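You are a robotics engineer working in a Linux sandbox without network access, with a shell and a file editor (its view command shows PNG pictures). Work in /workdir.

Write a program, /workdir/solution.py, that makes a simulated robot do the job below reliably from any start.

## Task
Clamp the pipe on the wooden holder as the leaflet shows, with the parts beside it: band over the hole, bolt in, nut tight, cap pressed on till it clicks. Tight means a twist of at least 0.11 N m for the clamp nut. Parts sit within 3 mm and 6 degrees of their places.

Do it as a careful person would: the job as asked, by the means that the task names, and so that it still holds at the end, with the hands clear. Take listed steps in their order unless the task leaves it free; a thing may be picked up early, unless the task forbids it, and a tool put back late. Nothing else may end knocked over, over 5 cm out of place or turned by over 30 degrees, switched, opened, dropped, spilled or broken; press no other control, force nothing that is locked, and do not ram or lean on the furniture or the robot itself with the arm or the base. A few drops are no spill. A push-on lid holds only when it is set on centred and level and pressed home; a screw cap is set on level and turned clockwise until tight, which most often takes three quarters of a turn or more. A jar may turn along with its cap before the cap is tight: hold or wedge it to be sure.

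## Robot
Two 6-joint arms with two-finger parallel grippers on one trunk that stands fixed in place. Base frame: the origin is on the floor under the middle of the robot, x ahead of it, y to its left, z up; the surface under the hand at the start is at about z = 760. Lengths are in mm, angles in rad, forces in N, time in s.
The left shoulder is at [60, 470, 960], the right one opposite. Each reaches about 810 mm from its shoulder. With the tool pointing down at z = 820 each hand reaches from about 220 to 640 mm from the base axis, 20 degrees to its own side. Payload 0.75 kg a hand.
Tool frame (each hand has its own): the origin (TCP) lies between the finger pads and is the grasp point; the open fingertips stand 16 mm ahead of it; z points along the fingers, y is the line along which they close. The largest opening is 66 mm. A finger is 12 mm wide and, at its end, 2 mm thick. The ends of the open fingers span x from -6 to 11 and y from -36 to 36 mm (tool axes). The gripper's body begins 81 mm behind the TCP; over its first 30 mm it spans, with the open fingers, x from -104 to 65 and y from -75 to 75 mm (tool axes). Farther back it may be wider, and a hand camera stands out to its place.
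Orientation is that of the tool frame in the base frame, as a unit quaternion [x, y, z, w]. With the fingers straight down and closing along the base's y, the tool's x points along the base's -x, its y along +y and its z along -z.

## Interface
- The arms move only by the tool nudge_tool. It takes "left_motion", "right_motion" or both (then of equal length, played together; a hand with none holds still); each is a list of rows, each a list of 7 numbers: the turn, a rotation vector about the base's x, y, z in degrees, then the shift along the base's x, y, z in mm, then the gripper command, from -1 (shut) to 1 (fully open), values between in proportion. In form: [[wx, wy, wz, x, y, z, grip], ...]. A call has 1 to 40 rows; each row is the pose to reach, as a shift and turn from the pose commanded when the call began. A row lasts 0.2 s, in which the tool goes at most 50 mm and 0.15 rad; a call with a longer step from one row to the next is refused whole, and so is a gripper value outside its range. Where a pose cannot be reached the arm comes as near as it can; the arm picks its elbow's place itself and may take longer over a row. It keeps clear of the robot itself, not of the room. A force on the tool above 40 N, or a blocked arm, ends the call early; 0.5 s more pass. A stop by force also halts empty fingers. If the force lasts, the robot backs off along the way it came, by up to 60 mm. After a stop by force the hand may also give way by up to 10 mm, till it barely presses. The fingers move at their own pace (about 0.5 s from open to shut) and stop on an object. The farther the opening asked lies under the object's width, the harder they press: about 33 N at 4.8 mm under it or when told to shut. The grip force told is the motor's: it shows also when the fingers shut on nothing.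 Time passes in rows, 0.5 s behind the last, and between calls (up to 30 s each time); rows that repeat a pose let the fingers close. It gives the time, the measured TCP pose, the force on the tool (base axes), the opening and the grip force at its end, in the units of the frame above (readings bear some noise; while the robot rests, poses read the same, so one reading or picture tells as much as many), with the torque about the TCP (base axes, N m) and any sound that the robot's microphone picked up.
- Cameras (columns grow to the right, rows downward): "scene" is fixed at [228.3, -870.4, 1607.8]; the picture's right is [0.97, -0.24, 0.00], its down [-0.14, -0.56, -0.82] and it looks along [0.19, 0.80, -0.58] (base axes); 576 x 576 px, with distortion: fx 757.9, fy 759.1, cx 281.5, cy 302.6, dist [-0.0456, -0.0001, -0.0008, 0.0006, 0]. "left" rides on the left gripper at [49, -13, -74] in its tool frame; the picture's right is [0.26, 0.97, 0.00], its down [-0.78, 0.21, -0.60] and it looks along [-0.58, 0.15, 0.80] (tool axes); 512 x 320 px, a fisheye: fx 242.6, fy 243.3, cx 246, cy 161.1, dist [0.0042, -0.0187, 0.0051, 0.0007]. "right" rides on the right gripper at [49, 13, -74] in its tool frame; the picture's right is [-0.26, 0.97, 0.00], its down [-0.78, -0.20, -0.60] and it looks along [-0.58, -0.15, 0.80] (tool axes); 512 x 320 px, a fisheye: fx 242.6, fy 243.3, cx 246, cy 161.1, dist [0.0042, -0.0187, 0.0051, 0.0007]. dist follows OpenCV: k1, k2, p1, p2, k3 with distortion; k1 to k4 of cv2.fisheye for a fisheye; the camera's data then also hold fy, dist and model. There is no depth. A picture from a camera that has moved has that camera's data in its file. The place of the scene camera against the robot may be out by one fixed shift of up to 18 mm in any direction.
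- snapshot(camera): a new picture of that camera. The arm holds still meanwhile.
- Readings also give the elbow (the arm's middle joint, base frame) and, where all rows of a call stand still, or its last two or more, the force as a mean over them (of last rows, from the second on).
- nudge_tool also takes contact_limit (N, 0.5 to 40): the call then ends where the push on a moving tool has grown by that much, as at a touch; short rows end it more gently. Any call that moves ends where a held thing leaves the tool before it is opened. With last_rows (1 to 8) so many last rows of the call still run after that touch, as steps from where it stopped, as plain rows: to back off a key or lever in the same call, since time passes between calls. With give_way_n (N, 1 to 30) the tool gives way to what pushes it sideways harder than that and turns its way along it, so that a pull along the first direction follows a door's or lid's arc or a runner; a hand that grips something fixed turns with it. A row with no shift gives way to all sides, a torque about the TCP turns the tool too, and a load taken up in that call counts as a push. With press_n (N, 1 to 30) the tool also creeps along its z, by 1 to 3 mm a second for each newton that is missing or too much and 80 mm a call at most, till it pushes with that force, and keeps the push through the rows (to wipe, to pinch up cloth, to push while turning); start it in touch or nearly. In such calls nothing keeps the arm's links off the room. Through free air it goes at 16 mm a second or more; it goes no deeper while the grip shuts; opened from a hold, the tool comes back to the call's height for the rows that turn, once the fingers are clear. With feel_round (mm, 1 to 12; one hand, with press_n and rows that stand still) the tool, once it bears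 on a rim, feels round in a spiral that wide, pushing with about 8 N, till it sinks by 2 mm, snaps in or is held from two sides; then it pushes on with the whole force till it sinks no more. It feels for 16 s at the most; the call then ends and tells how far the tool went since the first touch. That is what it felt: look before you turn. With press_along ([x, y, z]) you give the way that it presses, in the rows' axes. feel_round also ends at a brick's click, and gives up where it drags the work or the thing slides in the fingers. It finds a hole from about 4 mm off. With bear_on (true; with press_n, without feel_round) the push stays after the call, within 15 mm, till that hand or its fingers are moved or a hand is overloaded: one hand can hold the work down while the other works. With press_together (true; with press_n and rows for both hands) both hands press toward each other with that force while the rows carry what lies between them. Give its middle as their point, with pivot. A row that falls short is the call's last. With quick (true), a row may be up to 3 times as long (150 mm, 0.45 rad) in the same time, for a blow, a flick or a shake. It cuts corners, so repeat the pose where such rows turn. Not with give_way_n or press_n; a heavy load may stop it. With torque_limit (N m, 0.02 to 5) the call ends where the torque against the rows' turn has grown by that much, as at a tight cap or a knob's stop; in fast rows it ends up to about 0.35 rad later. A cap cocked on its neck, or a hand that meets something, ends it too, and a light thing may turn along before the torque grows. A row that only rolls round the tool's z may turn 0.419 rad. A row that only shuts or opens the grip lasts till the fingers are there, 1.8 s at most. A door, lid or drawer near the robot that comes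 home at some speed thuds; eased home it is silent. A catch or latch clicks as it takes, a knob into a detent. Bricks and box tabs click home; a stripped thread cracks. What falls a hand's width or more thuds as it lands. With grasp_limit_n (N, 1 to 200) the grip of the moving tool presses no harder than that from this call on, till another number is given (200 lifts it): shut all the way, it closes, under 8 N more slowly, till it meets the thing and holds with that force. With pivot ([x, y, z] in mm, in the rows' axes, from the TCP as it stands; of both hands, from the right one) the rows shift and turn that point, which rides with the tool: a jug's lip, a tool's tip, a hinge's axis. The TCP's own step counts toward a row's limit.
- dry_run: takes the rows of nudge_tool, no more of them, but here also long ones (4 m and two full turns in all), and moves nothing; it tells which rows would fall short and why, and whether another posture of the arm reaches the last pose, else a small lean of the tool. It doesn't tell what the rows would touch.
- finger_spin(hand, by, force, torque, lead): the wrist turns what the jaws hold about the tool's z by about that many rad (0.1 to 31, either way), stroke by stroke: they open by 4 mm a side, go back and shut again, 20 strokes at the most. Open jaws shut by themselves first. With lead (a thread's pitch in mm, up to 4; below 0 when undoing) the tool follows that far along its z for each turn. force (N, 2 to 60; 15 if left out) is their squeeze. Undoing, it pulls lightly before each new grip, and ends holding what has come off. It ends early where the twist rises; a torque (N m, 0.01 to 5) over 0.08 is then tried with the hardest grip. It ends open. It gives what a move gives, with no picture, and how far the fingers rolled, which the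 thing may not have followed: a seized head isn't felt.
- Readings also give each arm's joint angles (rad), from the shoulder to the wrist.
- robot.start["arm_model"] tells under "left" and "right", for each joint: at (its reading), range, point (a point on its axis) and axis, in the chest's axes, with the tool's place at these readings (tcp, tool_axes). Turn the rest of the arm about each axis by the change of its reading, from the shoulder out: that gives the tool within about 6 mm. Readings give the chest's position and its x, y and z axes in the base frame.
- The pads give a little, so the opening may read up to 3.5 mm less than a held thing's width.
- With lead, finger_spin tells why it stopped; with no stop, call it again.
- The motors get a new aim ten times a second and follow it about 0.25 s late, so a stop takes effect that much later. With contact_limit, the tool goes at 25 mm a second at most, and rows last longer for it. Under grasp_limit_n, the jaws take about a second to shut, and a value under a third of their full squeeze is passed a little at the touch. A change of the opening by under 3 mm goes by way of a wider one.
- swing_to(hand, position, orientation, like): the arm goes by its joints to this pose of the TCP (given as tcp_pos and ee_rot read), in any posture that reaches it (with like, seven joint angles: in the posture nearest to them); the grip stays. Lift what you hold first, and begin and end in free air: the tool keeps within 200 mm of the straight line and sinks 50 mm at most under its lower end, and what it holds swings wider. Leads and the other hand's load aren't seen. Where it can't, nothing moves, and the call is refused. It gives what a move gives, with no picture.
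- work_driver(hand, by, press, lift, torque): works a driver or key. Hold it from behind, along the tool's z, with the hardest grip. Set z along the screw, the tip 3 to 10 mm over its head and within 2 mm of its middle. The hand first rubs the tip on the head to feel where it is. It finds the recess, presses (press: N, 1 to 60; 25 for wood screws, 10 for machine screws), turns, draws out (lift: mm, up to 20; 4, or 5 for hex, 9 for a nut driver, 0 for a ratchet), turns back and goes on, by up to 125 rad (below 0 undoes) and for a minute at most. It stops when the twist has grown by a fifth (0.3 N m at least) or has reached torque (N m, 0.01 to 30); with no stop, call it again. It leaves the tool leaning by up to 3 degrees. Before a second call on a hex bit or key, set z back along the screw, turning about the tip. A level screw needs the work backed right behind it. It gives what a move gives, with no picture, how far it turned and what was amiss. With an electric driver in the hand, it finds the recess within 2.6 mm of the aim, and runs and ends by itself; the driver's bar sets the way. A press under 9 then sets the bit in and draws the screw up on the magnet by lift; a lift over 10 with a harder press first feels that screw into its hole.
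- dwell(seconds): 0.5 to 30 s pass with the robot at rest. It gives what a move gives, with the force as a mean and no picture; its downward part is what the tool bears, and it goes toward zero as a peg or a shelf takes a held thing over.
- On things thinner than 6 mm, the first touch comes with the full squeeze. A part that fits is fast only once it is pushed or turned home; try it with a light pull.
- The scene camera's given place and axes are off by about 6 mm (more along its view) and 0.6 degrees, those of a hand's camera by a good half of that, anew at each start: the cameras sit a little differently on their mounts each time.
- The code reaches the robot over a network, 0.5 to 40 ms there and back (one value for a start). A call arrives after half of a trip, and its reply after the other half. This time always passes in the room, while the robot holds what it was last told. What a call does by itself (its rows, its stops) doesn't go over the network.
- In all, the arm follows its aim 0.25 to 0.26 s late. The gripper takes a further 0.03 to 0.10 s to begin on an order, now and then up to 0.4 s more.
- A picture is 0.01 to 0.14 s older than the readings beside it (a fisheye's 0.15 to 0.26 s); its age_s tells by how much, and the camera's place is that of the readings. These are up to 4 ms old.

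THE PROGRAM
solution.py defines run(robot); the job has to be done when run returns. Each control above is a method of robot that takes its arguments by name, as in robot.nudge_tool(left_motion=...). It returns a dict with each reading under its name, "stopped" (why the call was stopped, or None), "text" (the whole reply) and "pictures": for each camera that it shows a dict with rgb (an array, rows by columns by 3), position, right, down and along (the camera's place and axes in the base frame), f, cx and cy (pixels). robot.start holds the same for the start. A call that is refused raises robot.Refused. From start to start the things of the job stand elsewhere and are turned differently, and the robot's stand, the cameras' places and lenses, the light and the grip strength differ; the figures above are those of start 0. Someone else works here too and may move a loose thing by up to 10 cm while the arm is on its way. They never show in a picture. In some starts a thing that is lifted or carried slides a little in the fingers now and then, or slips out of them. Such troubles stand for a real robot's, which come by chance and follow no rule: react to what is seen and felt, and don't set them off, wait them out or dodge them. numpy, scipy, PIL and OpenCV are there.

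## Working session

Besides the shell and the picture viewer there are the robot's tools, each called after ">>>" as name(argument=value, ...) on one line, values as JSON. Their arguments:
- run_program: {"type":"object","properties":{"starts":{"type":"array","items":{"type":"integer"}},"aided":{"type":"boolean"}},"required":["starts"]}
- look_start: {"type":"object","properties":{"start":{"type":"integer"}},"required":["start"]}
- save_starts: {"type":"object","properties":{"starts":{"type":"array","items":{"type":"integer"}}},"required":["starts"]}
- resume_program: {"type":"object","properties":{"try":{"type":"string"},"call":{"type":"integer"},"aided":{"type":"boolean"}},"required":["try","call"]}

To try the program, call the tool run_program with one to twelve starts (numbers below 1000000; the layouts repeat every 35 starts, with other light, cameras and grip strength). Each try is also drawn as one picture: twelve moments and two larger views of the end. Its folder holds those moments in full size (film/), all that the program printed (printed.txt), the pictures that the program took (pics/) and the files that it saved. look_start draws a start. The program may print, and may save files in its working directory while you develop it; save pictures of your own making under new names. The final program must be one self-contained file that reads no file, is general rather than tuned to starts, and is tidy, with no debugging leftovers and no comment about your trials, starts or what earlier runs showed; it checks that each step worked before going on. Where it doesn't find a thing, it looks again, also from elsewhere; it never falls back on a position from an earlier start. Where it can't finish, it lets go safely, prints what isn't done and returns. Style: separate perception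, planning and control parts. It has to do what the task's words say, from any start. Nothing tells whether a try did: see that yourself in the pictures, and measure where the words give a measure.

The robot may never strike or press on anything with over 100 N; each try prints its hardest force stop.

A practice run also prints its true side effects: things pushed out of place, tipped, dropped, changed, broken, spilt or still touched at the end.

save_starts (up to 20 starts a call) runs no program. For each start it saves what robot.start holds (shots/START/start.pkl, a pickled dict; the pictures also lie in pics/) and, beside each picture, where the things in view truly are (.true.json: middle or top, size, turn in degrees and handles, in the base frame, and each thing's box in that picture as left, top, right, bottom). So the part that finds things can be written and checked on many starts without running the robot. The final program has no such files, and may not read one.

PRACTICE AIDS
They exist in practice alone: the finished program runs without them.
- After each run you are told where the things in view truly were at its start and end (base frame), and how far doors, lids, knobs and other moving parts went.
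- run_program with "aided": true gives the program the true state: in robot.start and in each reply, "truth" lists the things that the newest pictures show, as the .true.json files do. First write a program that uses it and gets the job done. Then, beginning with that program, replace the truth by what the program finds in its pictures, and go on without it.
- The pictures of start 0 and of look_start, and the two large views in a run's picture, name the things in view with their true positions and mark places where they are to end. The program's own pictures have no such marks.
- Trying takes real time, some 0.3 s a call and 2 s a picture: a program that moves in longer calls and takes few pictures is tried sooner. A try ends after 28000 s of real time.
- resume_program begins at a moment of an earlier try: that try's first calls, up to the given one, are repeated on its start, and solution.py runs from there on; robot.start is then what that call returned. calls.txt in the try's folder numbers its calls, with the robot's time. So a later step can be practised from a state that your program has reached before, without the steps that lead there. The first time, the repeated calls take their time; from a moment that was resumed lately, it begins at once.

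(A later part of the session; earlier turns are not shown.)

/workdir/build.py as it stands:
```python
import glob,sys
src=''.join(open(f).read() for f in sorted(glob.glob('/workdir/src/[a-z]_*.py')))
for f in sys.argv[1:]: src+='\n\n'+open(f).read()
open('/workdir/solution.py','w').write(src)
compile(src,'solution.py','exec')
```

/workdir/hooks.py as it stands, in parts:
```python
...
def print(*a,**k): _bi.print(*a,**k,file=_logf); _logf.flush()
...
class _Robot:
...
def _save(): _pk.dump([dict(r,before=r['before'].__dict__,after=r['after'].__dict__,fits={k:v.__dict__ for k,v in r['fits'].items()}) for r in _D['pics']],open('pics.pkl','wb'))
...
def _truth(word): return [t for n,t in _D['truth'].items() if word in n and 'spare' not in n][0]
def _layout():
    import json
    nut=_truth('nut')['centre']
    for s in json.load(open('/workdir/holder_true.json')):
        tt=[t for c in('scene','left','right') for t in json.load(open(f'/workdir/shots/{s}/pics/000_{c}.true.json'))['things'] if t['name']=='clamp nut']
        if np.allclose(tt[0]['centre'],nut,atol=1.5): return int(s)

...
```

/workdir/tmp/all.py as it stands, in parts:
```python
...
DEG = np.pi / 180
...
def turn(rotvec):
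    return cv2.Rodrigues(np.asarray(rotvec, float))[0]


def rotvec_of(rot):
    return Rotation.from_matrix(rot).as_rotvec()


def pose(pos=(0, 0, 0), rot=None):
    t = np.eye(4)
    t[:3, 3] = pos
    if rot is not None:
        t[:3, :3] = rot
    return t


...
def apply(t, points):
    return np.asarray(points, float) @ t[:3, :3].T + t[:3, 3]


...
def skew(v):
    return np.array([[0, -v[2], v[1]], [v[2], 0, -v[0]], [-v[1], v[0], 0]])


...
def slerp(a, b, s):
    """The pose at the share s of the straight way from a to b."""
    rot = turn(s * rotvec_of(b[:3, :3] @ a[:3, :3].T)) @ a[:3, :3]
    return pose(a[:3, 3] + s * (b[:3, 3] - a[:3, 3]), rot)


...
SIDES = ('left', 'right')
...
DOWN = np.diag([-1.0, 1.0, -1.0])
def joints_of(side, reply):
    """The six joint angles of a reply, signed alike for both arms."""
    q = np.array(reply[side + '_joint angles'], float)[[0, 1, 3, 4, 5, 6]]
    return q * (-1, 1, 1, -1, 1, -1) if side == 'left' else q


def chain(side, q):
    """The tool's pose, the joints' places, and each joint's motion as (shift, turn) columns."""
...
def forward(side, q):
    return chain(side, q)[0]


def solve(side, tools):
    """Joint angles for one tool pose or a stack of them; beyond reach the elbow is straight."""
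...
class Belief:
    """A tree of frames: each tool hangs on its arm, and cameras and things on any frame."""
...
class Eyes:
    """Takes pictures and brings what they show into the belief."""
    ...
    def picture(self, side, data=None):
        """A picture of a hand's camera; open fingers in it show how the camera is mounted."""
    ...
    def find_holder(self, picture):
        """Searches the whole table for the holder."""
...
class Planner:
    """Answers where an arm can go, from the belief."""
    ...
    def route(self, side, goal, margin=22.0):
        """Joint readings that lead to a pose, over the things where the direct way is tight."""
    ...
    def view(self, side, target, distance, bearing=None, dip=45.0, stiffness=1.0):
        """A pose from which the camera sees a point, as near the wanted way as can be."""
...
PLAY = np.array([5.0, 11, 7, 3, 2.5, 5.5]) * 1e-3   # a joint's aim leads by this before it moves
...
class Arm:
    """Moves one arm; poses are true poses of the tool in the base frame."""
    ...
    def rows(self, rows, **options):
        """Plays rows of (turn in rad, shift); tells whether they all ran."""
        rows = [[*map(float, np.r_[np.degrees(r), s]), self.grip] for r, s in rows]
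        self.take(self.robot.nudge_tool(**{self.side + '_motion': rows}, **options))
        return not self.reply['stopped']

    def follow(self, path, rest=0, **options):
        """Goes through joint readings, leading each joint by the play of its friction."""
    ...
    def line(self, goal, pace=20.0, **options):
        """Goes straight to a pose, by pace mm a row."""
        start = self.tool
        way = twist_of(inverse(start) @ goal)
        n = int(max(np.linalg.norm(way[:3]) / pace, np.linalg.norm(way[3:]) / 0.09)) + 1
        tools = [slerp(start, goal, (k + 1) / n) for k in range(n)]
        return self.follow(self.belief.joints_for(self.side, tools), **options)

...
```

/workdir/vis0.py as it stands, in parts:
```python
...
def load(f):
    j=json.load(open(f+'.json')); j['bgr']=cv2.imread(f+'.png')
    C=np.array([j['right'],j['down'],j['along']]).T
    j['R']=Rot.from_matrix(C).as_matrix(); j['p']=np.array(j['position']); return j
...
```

```bash
cd /workdir
cat > x3.py <<'E'
def run(robot):
    try: job(_Robot(robot))
    finally: _save()
def job(robot):
    B=Belief();A={k:Arm(robot,B,k) for k in SIDES};E=Eyes(robot,B,A);P=Planner(B,A)
    def go(side,goal): return A[side].follow(P.route(side,goal),rest=1)
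    lay=_layout();R=A['right'];L=A['left']
    E.find_holder(E.picture('left',robot.start['pictures']['left']))
    if lay==15:
        t=_truth('leaflet');print(t);c=pose(t['centre'],turn(Z*(t['yaw']+90)*DEG))
        go('right',pose((300,-330,1020),DOWN))
        for y in(35,-35,-100):
            go('left',P.view('left',apply(c,[15,y,40]),140,-10,18,3));E.picture('left')
        return
    go('left',pose((300,330,1020),DOWN))
    rng=np.random.default_rng(0);var={5:0,7:1,19:2,31:3}[lay];out=[]
    for base in (pose((420,-200,900),DOWN),pose((434,10,900),turn(-Y*4*DEG)@DOWN),pose((500,0,900),turn(X*30*DEG)@turn(Z*-np.pi/2)@DOWN)):
        go('right',base);print('q',R.q)
        for k in range(8):
            goal=pose(rng.uniform(-1,1,3)*(10,10,15))@base
            R.line(goal);e=[]
            for it in range(6):
                e.append(np.linalg.norm(R.tool[:3,3]-goal[:3,3]))
                d=goal[:3,3]-R.tool[:3,3];r=rotvec_of(goal[:3,:3]@R.tool[:3,:3].T)
                out.append((R.q,R.slack.copy(),d,r))
                if var==0: R.line(goal,10)
                else:
                    r=r*(np.linalg.norm(r)>0.012)
                    if var==1: R.rows([(r,d)]);continue
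                    tool,_,J=chain('right',R.q);J[:3]-=skew(tool[:3,3])@J[3:]
                    way=np.linalg.solve(J,np.r_[d,r]);way[3:]=0
                    lead=(np.sign(way)*PLAY-R.slack)*np.minimum(0.6 if var==2 else 0.9,np.abs(way)/0.002)
                    R.slack=np.clip(R.slack+lead+way,-PLAY,PLAY)
                    # the big joints lead, the wrist keeps the tool's direction
                    lead[3:]=np.linalg.solve(J[3:,3:],-J[3:,:3]@lead[:3])
                    R.rows([(r,d+J[:3]@lead)])
            print(np.round(e,1),'%.2f'%(np.linalg.norm(r)/DEG))
    _pk.dump(out,open('out.pkl','wb'))
E
python3 build.py hooks.py x3.py
```

```text
(no output)
```

>>> run_program(starts=[15,5,7,19,31], aided=true)

```text
start 15: the program ran to its end; ended at 14 s after 7 calls; force stops 0; side effects: none; picture: runs/012_start15/film.png
truly, at the start (base frame, mm): steel band clamp middle [426.0, -184.0, 773.0], turned -113.0 degrees; short carriage bolt middle [309.0, -36.0, 775.0], turned -171.0 degrees; clamp nut middle [358.0, 18.0, 764.0], turned 138.0 degrees; white end cap middle [337.0, -321.0, 773.0], turned -52.0 degrees; tall socket middle [349.0, -86.0, 792.0], turned -87.0 degrees; clamp leaflet middle [651.0, 39.0, 854.0], turned -90.0 degrees; spare repair clamp sprung half middle [376.0, -681.0, 990.0], turned to 16.4 degrees (shut 0.0, open 60.0); spare repair clamp middle [370.0, -682.0, 965.0], turned -80.0 degrees
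truly, at the end (base frame, mm): steel band clamp middle [426.0, -184.0, 773.0], turned -113.0 degrees; short carriage bolt middle [309.0, -36.0, 775.0], turned -171.0 degrees; clamp nut middle [358.0, 18.0, 764.0], turned 138.0 degrees; white end cap middle [337.0, -321.0, 773.0], turned -52.0 degrees; clamp leaflet middle [651.0, 39.0, 854.0], turned -90.0 degrees; tall socket middle [349.0, -86.0, 792.0], turned -87.0 degrees; spare repair clamp sprung half middle [376.0, -681.0, 990.0], turned to 16.4 degrees (shut 0.0, open 60.0); spare repair clamp middle [370.0, -682.0, 965.0], turned -80.0 degrees; red supply valve lever middle [934.0, -10.0, 891.0], turned to 0.0 degrees (shut 0.0, open 90.0); hose quick connector middle [904.0, 75.0, 777.0], turned -11.0 degrees; green water hose middle [834.0, -268.0, 785.0]; hose connector release collar middle [907.0, 89.0, 777.0], slid to -0.0 (shut 0.0, open 4.0); blue bleed cock middle [949.0, -180.0, 885.0], turned to 0.0 degrees (shut 0.0, open 90.0); steel parts dish middle [570.0, -690.0, 981.0], turned -90.0 degrees
truly, parts that move: spare repair clamp sprung half turns from 0 (shut) to 60 (open) degrees: 16.4 at the start, 16.4 to 16.4 on the way, 16.4 at the end; hose connector release collar slides from 0 (shut) to 4 (open) mm: -0 at the start, -0 to -0 on the way, -0 at the end; red supply valve lever turns from 0 (shut) to 90 (open) degrees: 0 at the start, 0 to 0 on the way, 0 at the end; blue bleed cock turns from 0 (shut) to 90 (open) degrees: 0 at the start, 0 to 0 on the way, 0 at the end

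start 5: the program ran to its end; ended at 157 s after 172 calls; force stops 0; side effects: none; picture: runs/012_start5/film.png
truly, at the start (base frame, mm): steel band clamp middle [486.0, -145.0, 773.0], turned -110.0 degrees; short carriage bolt middle [389.0, -84.0, 775.0], turned 154.0 degrees; clamp nut middle [299.0, -135.0, 764.0], turned -53.0 degrees; white end cap middle [417.0, -271.0, 773.0], turned 161.0 degrees; tall socket middle [385.0, -18.0, 792.0], turned -80.0 degrees; clamp leaflet middle [633.0, -19.0, 854.0], turned -91.0 degrees
truly, at the end (base frame, mm): steel band clamp middle [486.0, -145.0, 773.0], turned -110.0 degrees; short carriage bolt middle [389.0, -84.0, 775.0], turned 154.0 degrees; clamp nut middle [299.0, -135.0, 764.0], turned -53.0 degrees; white end cap middle [417.0, -271.0, 773.0], turned 161.0 degrees; tall socket middle [385.0, -18.0, 792.0], turned -80.0 degrees; clamp leaflet middle [633.0, -19.0, 854.0], turned -91.0 degrees; red supply valve lever middle [934.0, -10.0, 891.0], turned to 0.0 degrees (shut 0.0, open 90.0)
truly, parts that move: red supply valve lever turns from 0 (shut) to 90 (open) degrees: 0 at the start, 0 to 0 on the way, 0 at the end

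start 7: the program ran to its end; ended at 146 s after 172 calls; force stops 0; side effects: none; picture: runs/012_start7/film.png
truly, at the start (base frame, mm): steel band clamp middle [573.0, -161.0, 773.0], turned -100.0 degrees; short carriage bolt middle [350.0, -61.0, 775.0], turned -99.0 degrees; clamp nut middle [375.0, 74.0, 764.0], turned 118.0 degrees; white end cap middle [389.0, -252.0, 773.0], turned 98.0 degrees; tall socket middle [358.0, 144.0, 792.0], turned -120.0 degrees; clamp leaflet middle [605.0, 150.0, 854.0], turned -94.0 degrees
truly, at the end (base frame, mm): steel band clamp middle [573.0, -161.0, 773.0], turned -100.0 degrees; short carriage bolt middle [350.0, -61.0, 775.0], turned -99.0 degrees; clamp nut middle [375.0, 74.0, 764.0], turned 118.0 degrees; white end cap middle [389.0, -252.0, 773.0], turned 98.0 degrees; clamp leaflet middle [605.0, 150.0, 854.0], turned -94.0 degrees; tall socket middle [358.0, 144.0, 792.0], turned -120.0 degrees; hose quick connector middle [904.0, 75.0, 777.0], turned -11.0 degrees; red supply valve lever middle [934.0, -10.0, 891.0], turned to 0.0 degrees (shut 0.0, open 90.0); hose connector release collar middle [907.0, 89.0, 777.0], slid to -0.0 (shut 0.0, open 4.0)
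truly, parts that move: hose connector release collar slides from 0 (shut) to 4 (open) mm: -0 at the start, -0 to -0 on the way, -0 at the end; red supply valve lever turns from 0 (shut) to 90 (open) degrees: 0 at the start, 0 to 0 on the way, 0 at the end

start 19: the program ran to its end; ended at 149 s after 172 calls; force stops 0; side effects: none; picture: runs/012_start19/film.png
truly, at the start (base frame, mm): steel band clamp middle [521.0, -134.0, 773.0], turned -117.0 degrees; short carriage bolt middle [325.0, -129.0, 775.0], turned -105.0 degrees; clamp nut middle [416.0, -112.0, 764.0], turned -139.0 degrees; white end cap middle [316.0, -70.0, 773.0], turned -15.0 degrees; tall socket middle [331.0, 5.0, 792.0], turned -80.0 degrees; clamp leaflet middle [636.0, 112.0, 854.0], turned -78.0 degrees; spare repair clamp sprung half middle [376.0, -681.0, 990.0], turned to 16.4 degrees (shut 0.0, open 60.0); spare repair clamp middle [370.0, -682.0, 965.0], turned -80.0 degrees
truly, at the end (base frame, mm): steel band clamp middle [521.0, -134.0, 773.0], turned -117.0 degrees; short carriage bolt middle [325.0, -129.0, 775.0], turned -105.0 degrees; clamp nut middle [416.0, -112.0, 764.0], turned -139.0 degrees; white end cap middle [316.0, -70.0, 773.0], turned -15.0 degrees; clamp leaflet middle [636.0, 112.0, 854.0], turned -78.0 degrees; tall socket middle [331.0, 5.0, 792.0], turned -80.0 degrees; red supply valve lever middle [934.0, -10.0, 891.0], turned to 0.0 degrees (shut 0.0, open 90.0); hose quick connector middle [904.0, 75.0, 777.0], turned -11.0 degrees; hose connector release collar middle [907.0, 88.0, 777.0], slid to -0.0 (shut 0.0, open 4.0); green water hose middle [834.0, -268.0, 785.0]
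truly, parts that move: spare repair clamp sprung half turns from 0 (shut) to 60 (open) degrees: 16.4 at the start, 16.4 to 16.4 on the way, 16.4 at the end; red supply valve lever turns from 0 (shut) to 90 (open) degrees: 0 at the start, 0 to 0 on the way, 0 at the end; hose connector release collar slides from 0 (shut) to 4 (open) mm: -0 at the start, -0 to -0 on the way, -0 at the end

start 31: the program ran to its end; ended at 149 s after 172 calls; force stops 0; side effects: none; picture: runs/012_start31/film.png
truly, at the start (base frame, mm): steel band clamp middle [521.0, -162.0, 773.0], turned -75.0 degrees; short carriage bolt middle [354.0, -247.0, 775.0], turned 52.0 degrees; clamp nut middle [350.0, 53.0, 764.0], turned -156.0 degrees; white end cap middle [323.0, -301.0, 773.0], turned 162.0 degrees; tall socket middle [350.0, 100.0, 792.0], turned -107.0 degrees; spare repair clamp sprung half middle [376.0, -681.0, 990.0], turned to 16.4 degrees (shut 0.0, open 60.0); spare repair clamp middle [370.0, -682.0, 965.0], turned -80.0 degrees; steel parts dish middle [570.0, -690.0, 981.0], turned -90.0 degrees; clamp leaflet middle [614.0, 89.0, 854.0], turned -87.0 degrees; carriage bolt middle [339.0, -797.0, 968.0], turned 120.0 degrees; 3/8 inch hex nut middle [338.0, -794.0, 968.0], turned 120.0 degrees; small 7/16 inch socket middle [450.0, -830.0, 974.0], turned -90.0 degrees
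truly, at the end (base frame, mm): steel band clamp middle [521.0, -162.0, 773.0], turned -75.0 degrees; short carriage bolt middle [354.0, -247.0, 775.0], turned 52.0 degrees; clamp nut middle [350.0, 53.0, 764.0], turned -156.0 degrees; white end cap middle [323.0, -301.0, 773.0], turned 162.0 degrees; clamp leaflet middle [614.0, 89.0, 854.0], turned -87.0 degrees; tall socket middle [350.0, 100.0, 792.0], turned -107.0 degrees; red supply valve lever middle [934.0, -10.0, 891.0], turned to 0.0 degrees (shut 0.0, open 90.0)
truly, parts that move: spare repair clamp sprung half turns from 0 (shut) to 60 (open) degrees: 16.4 at the start, 16.4 to 16.4 on the way, 16.4 at the end; hose connector release collar slides from 0 (shut) to 4 (open) mm: -0 at the start, -0 to -0 on the way, -0 at the end; red supply valve lever turns from 0 (shut) to 90 (open) degrees: 0 at the start, 0 to 0 on the way, 0 at the end
```

```bash
cd /workdir; paste runs/012_start5/log.txt runs/012_start7/log.txt runs/012_start19/log.txt runs/012_start31/log.txt | sed 's/  */ /g' | cut -c1-170; python3 - <<'E'
import cv2,numpy as np,glob
ims=[cv2.resize(cv2.imread(f)[::-1,::-1][60:270,160:380],None,fx=2.4,fy=2.4,interpolation=cv2.INTER_CUBIC) for f in sorted(glob.glob('/workdir/runs/012_start15/pics/00[1-9]_left.png'))]
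cv2.imwrite('/workdir/tmp/a.png',np.hstack(ims))
E
```

```text
q [ 0.64 0.4 1.57 -0. 1.18 0.64]	q [0.64 0.4 1.57 0. 1.18 0.64]	q [ 0.64 0.41 1.57 -0. 1.18 0.64]	q [ 0.65 0.41 1.56 -0.01 1.19 0.65]
[0.8 2.2 2. 1.5 2. 1.1] 0.30	[1. 1.4 3.6 1.6 0.8 0.8] 0.00	[1.7 2.4 1. 0.9 0.6 0.4] 0.00	[1.9 2.6 0.5 1. 2.4 0.5] 0.00
[2.1 0.8 0.9 1.3 1.3 1.3] 0.12	[1.7 3.6 4.1 2.8 2.6 2.6] 0.00	[2.6 3.9 0.9 2. 1. 0.6] 0.00	[0.9 2.2 0.7 0.7 1.4 1. ] 0.00
[2.8 1.1 0.6 1.3 1.5 1.3] 0.12	[10.4 6.4 3.6 1.3 0.5 0.9] 0.00	[1.2 1.5 1.6 2.8 0.6 1.5] 0.00	[2.3 1.9 2.1 1.9 2.4 0.8] 0.00
[2.8 1.1 1.2 2.3 1.5 1.8] 0.23	[2.3 0.9 1.1 1.2 1.3 1.9] 0.00	[2.4 0.9 1.6 0.7 1. 1. ] 0.00	[0.6 0.3 1.1 1.1 0.8 1.2] 0.00
[2.9 1.5 2.2 1.6 1.6 2.3] 0.39	[6.4 1.6 1.8 1.8 1.9 2.4] 0.00	[2.2 0.5 0.2 0.1 0.2 0.2] 0.00	[1.3 0.8 1. 1.1 2.3 2.1] 0.00
[2.1 1.6 1.5 0.8 1.6 1.1] 0.12	[10.1 10.2 3. 2.9 1.7 1.6] 0.00	[1.7 4.8 1.8 3.1 2.4 2.4] 0.00	[0.7 3.5 1.3 0.4 0.9 0.4] 0.00
[2.8 1.3 1.3 1.1 0.6 1. ] 0.26	[3.1 1.8 2. 2.7 2.1 0.5] 0.00	[2.9 1.2 3.4 0.5 0.7 1.3] 0.00	[3.2 2.3 1.3 0.6 0.6 1.3] 0.00
[1.8 1. 1.4 1.1 1.8 1.7] 0.30	[2.5 1.2 1.4 2.2 2.2 0.5] 0.00	[4.2 2.2 4.9 3.4 4.5 1.6] 0.00	[1.2 2.2 0.6 0.6 1.7 2.8] 0.00
q [ 0.93 1.13 0.25 -0.06 1.73 0.92]	q [ 0.93 1.13 0.24 -0.07 1.73 0.91]	q [ 0.93 1.14 0.23 -0.06 1.73 0.92]	q [ 0.93 1.14 0.23 -0.06 1.74 0.92]
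[24. 13. 11.6 19.4 14.9 13.2] 0.34	[16.5 16.2 15.4 15.3 15. 14.3] 0.00	[24.5 24.6 24.9 25.5 25.7 25.8] 0.00	[17.6 17.2 16.5 16.1 15.8 15.2] 0.00
[20. 23.3 22. 17.8 18.8 19.8] 0.13	[24. 26. 25.8 22.2 20.7 20.6] 0.00	[19.1 19.2 19.2 19.4 19.4 19.4] 0.93	[19.3 18.7 18.7 18.6 18.5 18.5] 0.84
[ 7.8 9.4 12.8 10.1 7.9 7.7] 0.50	[20.7 11.1 10.1 10. 10.2 10.1] 0.00	[11.3 10. 9.1 8.6 7.9 6.8] 1.25	[14.1 8.2 8.3 7.7 7.3 6.3] 0.99
[13.5 11.2 12. 12.1 11.8 10.3] 0.48	[14.2 14.5 14.4 14.4 14.5 14.6] 0.00	[13.4 14.5 14.5 13. 12.9 12.5] 0.70	[12.3 12.5 12.3 11.8 12.3 11. ] 0.00
[18.6 18.6 18.9 18.7 19.9 18.8] 0.13	[19.9 20.2 20.1 20. 20. 20.2] 0.00	[18.2 18.5 17.4 17.5 17.4 17.2] 1.39	[17.9 18.1 18.8 19.5 19.8 19.8] 1.32
[17.3 8.3 18.6 13.5 11.5 8.8] 0.09	[8.4 8.1 8. 6.7 6.7 5.9] 0.75	[8.7 8.4 7.8 7.8 7. 6.3] 0.75	[8.8 9.5 7.8 7.5 7.4 8.2] 0.00
[ 7.3 10.1 7.9 8.6 8.6 8.3] 0.65	[17.5 17.4 14.9 8.6 8.6 8.2] 0.00	[9.5 9.4 9.4 9.4 9.4 9.3] 0.00	[ 9.9 9.9 10. 10.4 10.3 10.2] 0.00
[14.8 10.9 10.8 11.1 11. 10.8] 0.52	[28.5 18.4 26.8 14.7 14.4 14.5] 0.00	[11.6 11.5 11.4 11.4 11.3 11.3] 0.00	[17.2 15.1 12.3 11.9 11.7 11.1] 0.00
q [0.72 0.98 0.59 0.35 1.27 2.26]	q [0.71 0.97 0.62 0.37 1.25 2.24]	q [0.71 1.22 0.02 0.34 1.58 2.35]	q [0.7 0.96 0.65 0.37 1.23 2.23]
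[2.8 1.2 3.1 3.2 0.8 7.9] 0.70	[2.3 0.3 1.1 1.2 1.9 8.1] 0.00	 #121 nudge_tool: stopped in row 1 (right hand): the arm was blocked; the commanded pose is now the measured
[6.5 2.1 2.2 1.4 4.1 3.9] 0.37	[6.3 8.4 2.7 2.6 5. 5.4] 0.72	[21.5 17.3 17.1 16.9 16.9 16.9] 2.70	[0.7 1.4 1. 0.6 0.7 2.1] 0.00
[5.1 1.8 3.1 1.1 0.6 3.8] 0.14	[15.4 7.9 6. 3. 2.1 0.9] 0.00	[35.8 35.8 35.8 35.8 35.8 35.7] 2.78	[1.2 1.2 1. 1.2 1.2 3. ] 0.00
[1.9 1.1 0.5 0.6 4.5 0.5] 0.21	[2.2 1.1 1.2 3. 3.3 1.2] 0.73	[26.7 26.7 26.7 26.7 26.6 26.6] 2.78	[5.1 3.2 1.6 7. 2. 6.4] 0.00
[0.7 1.7 6.6 3.8 1.3 4.8] 0.51	[0.6 1.3 2.6 2.7 3.1 1.5] 0.89	[36.8 36.8 36.8 36.7 36.7 36.7] 2.80	[1.9 1.2 1.7 1.8 1.4 0.3] 0.00
[1.6 6.5 1.8 0.7 2.1 1.4] 0.08	[4.6 3.7 7.6 7.5 3.3 3.4] 0.00	[35.8 35.8 35.8 35.8 35.8 35.8] 2.80	[4.4 2.2 1.6 2.1 4.5 3.2] 0.00
[2.8 3.2 1.2 2.5 3.4 2.9] 0.09	[3.3 2.6 1.2 0.6 1.1 1.3] 0.00	[18.8 18.8 18.8 18.8 18.8 18.8] 2.82	[6.6 2.6 2.3 0.6 1.4 0.7] 0.00
[4.5 2.8 4.9 2.7 1.5 2.5] 0.39	[1.3 1. 1. 1.4 2.2 4.9] 0.00	[27. 27. 27. 27. 27. 27.] 2.81	[5.5 3.7 3.1 2.3 1.5 4. ] 0.84
		[13.5 13.5 13.5 13.5 13.5 13.5] 2.80	
```

View /workdir/tmp/a.png

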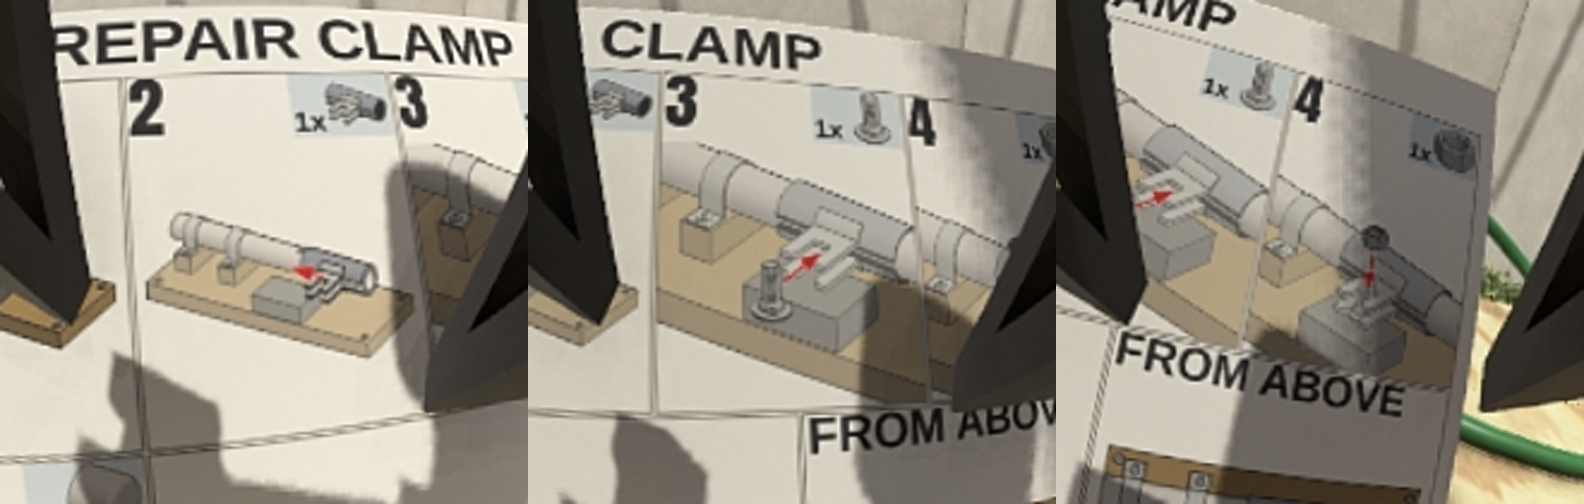

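```bash
cd /workdir; cat > tmp/k5.py <<'E'
import sys; sys.path.insert(0,'/workdir')
from dev import *
O=pickle.load(open('runs/012_start7/out.pkl','rb'))
for k in (0,1,16,17,20):
    o=O[6*k:6*k+6];aim=forward('right',o[0][0]);q0=o[0][0]
    for q,sl,d,r in o:
        print('cmd',np.round((solve('right',aim)-q0)*1e3),'q',np.round((q-q0)*1e3),'err',d.round(1),(r*1e3).round(0))
        r=r*(np.linalg.norm(r)>0.012);aim=pose(aim[:3,3]+d,turn(r)@aim[:3,:3])
    print()
E
python3 tmp/k5.py
```

```text
cmd [ 0. -0.  0.  0.  0.  0.] q [0. 0. 0. 0. 0. 0.] err [0.8 0.5 0.3] [ 2.  3. -8.]
cmd [-0.  2. -5.  0.  3. -0.] q [-0.  1.  0. -0. -0.  0.] err [0.9 0.6 1. ] [ 3.  2. -7.]
cmd [ -0.   4. -12.   0.   7.  -0.] q [-1.  6. -0. -0.  6. -2.] err [1.8 1.6 2.7] [ 9. -6. -9.]
cmd [ -1.   2. -18.   4.   6.   6.] q [-2.  6. -7.  0.  9. -2.] err [0.4 1.1 1.1] [ 7. -4. -8.]
cmd [  0.   3. -24.   3.  10.   8.] q [ -2.   7. -11.   0.  13.  -2.] err [-0.1  0.7  0.2] [ 7. -4. -8.]
cmd [  2.   4. -26.   3.  12.   9.] q [ -1.   9. -16.   0.  14.   0.] err [-0.7 -0.1  0.3] [ 6. -4. -6.]

cmd [ 0. -0. -0. -0.  0.  0.] q [0. 0. 0. 0. 0. 0.] err [ 0.3 -1.6  0.6] [-2. -1.  1.]
cmd [-3. -3.  3.  0.  0. -3.] q [ 1. -7. -0.  1. -3.  0.] err [-0.2 -2.6 -2.6] [-9.  7.  1.]
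cmd [ -7.  -5.  16.   0. -10.  -7.] q [  1. -10.   5.   1. -12.   0.] err [-0.4 -2.9 -2.8] [-14.  12.   0.]
cmd [-10.   3.  13.  -4.   3. -10.] q [ -2. -11.   6.   1.  -3.  -2.] err [ 0.4 -0.8 -2.7] [-8.  5.  1.]
cmd [-12.   6.  18.  -4.  -5. -12.] q [ -3. -11.   7.   1.  -7.  -5.] err [-0.4 -0.5 -2.5] [-10.   8.  -1.]
cmd [-12.  14.  13.  -7.   2.  -9.] q [ -5. -11.   6.   1.  -1.  -7.] err [-0.1  0.7 -2.5] [-6.  3. -1.]

cmd [ 0. -0.  0.  0. -0. -0.] q [0. 0. 0. 0. 0. 0.] err [-2.   0.  -1.2] [0. 4. 4.]
cmd [  2. -10.  22.   1. -13.  -3.] q [  2. -10.  23.   1. -12.  -2.] err [ 0.2  0.1 -0.1] [1. 3. 5.]
cmd [  2.  -8.  20.   1. -12.  -3.] q [  3. -12.  30.   3. -16.  -4.] err [0.9 0.  0.7] [-0.  2.  4.]
cmd [ 1. -4.  9.  0. -5. -1.] q [  3. -12.  28.   3. -14.  -4.] err [ 1.1 -0.   0.6] [0. 1. 3.]
cmd [ 0.  1. -3. -0.  1.  1.] q [  3. -12.  25.   3.  -6.  -4.] err [ 1.9  0.3 -0.2] [ 3. -2.  0.]
cmd [ -2.  13. -23.  -1.  11.   3.] q [  3. -11.   1.   3.   4.  -4.] err [ 0.3 -1.7 -7.9] [-7.  8. -4.]

cmd [ 0.  0. -0. -0.  0.  0.] q [0. 0. 0. 0. 0. 0.] err [-0.8  2.3  5.8] [ 4. -3.  5.]
cmd [  4.   2. -23.  -5.  18.  14.] q [-1.  5. -7. -0. 14.  4.] err [0.6 3.4 7.7] [ 11. -15.   3.]
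cmd [  8.  -4. -34.  -6.  16.  14.] q [ -0.   7. -38.  -2.  28.   6.] err [-1.9  0.7 -1.7] [ 1. -2. -2.]
cmd [ 11.  -9. -18.  -5.   5.  12.] q [ -0.   7. -31.  -2.  18.   6.] err [-2.6  0.6 -0.2] [-1.  1.  2.]
cmd [ 15. -19.   1.  -5.  -6.  12.] q [  1.   6. -15.  -2.   9.   6.] err [-1.3  1.4  4.6] [ 4. -5.  5.]
cmd [ 18. -21. -10.  -8.   5.  21.] q [  4.   6. -15.  -2.  14.   9.] err [1.  0.7 5.2] [  7. -10.   3.]

cmd [ 0.  0. -0. -0.  0.  0.] q [0. 0. 0. 0. 0. 0.] err [0.4 0.1 0.5] [ 0.  5. -0.]
cmd [-0.  2. -5. -1.  3.  1.] q [-0. -0.  0.  0.  4.  0.] err [1.  0.5 0.6] [ 2.  3. -2.]
cmd [ -1.   7. -18.  -2.  10.   4.] q [  0.   0. -10.  -0.  12.   0.] err [ 0.8 -0.1 -2.4] [ 0.  4. -5.]
cmd [ -2.  12. -19.  -1.   7.   1.] q [  0.   0. -10.  -0.   9.   0.] err [ 0.4 -0.5 -2.6] [-1.  6. -4.]
cmd [ -3.  14. -13.   1.   1.  -3.] q [  1.   0. -10.   0.   6.   0.] err [-0.1 -1.  -2.9] [-3.  9. -3.]
cmd [ -4.  12.  -1.   4.  -9. -10.] q [ 0. -1. -0.  4. -7. -9.] err [-0.2 -1.2 -0.8] [-7. 13. -5.]
```

```bash
cd /workdir; cat > tmp/k6.py <<'E'
import sys; sys.path.insert(0,'/workdir')
from dev import *
from scipy.optimize import least_squares
D=[];n=0
for s in (4,5,8,18,30):
    V=pickle.load(open(f'runs/007_start{s}/views.pkl','rb'));st=pickle.load(open(f'shots/{s}/start.pkl','rb'))
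    for side in SIDES:
        W=[v[1] for v in V if v[0]==side]
        R0=Rotation.from_quat(st[side+'_ee_rot']).as_matrix()
        for a,b in zip(W,W[1:]):
            q=joints_of(side,b['last']);qa=joints_of(side,a['last'])
            # direction of the last part of the move
            T=pose(b['p'],b['R']);Tp=slerp(pose(a['p'],a['R']),T,0.85);d=solve(side,T)-solve(side,Tp)
            D.append((n,side,b['p'],b['R']@R0.T@DOWN,q,d))
        if W: print(s,side,joints_of(side,st),rotvec_of(R0@DOWN.T)*1e3)
        n+=bool(W)
def feats(side,q):
    T,pl,M=chain(side,q)
    f=lambda p:-(M[2]+np.cross(M[3:].T,p)[:,2])/1000
    a=f(pl[3]);a[3:]=0;b=f(apply(T,[0,0,-110]));c=f(apply(T,[-100,0,-110]))-b;e=f(pl[2]);e[2:]=0
    return a,b,c,e
F=[np.array(feats(d[1],d[4])) for d in D]
def res(x):
    off=x[:3*n].reshape(n,3);k=x[3*n:3*n+24].reshape(4,6);pl=x[3*n+24:]
    r=[]
    for d,f in zip(D,F):
        qc=solve(d[1],pose(d[2]+off[d[0]],d[3]))
        r.append((d[4]-qc)*1e3-(k*f).sum(0)+pl*np.clip(d[5]/0.02,-1,1))
    return np.r_[np.ravel(r),0.003*k.ravel()]
s=least_squares(res,np.zeros(3*n+30),loss='soft_l1',f_scale=4);x=s.x
print(x[:3*n].reshape(n,3));print(x[3*n:3*n+24].reshape(4,6),x[3*n+24:]);r=s.fun[:-24].reshape(-1,6);print(r.std(0),np.median(np.abs(r),0))
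k=x[3*n:3*n+24].reshape(4,6);S=np.array([(k*f).sum(0) for f in F]);print(S.mean(0),S.std(0))
E
export OMP_NUM_THREADS=1; python3 tmp/k6.py
```

```text
4 left [-0.54 -0.12  1.76 -0.    1.52 -0.54] [10. 18.  0.]
5 left [-0.95  0.51  1.   -0.    1.66 -0.95] [18. 14. -6.]
5 right [0.69 0.04 1.5  0.   1.62 0.68] [-14.  16.   4.]
8 left [-0.93  0.41  1.15 -0.    1.6  -0.93] [20. 14. -6.]
8 right [0.69 0.05 1.51 0.   1.61 0.68] [-12.  16.   4.]
18 left [-0.73  0.21  1.44 -0.    1.51 -0.72] [14. 16. -6.]
18 right [0.75 0.29 1.42 0.   1.45 0.74] [-16.  16.   4.]
30 left [-0.75  0.3   1.41 -0.    1.45 -0.75] [16. 18. -4.]
30 right [0.92 0.37 1.17 0.   1.62 0.92] [-20.  14.   4.]
[[ 0.99 -0.87  5.95]
 [ 1.57  0.57 10.81]
 [ 1.37 -0.52  7.36]
 [ 1.72  0.22 10.06]
 [ 1.7   0.05  6.4 ]
 [ 1.72  1.1   7.48]
 [ 1.92  0.05  8.39]
 [ 3.12  0.13  8.61]
 [ 1.68 -0.51  9.49]]
[[ -0.     6.95  35.02   0.    -0.    -0.  ]
 [  0.     2.35   9.38 140.26  15.28   0.  ]
 [ -0.   -23.24 -48.46   8.64  18.66  18.89]
 [  0.    81.8    0.     0.     0.    -0.  ]] [ 3.84 15.17  8.14  2.47  2.05  6.84]
[3.76 5.7  7.29 2.34 5.02 3.67] [2.51 3.07 3.61 1.74 3.17 2.31]
[ 0.   22.39  9.21  0.06  1.45 -0.06] [0.   3.49 1.07 1.67 0.4  0.28]
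```

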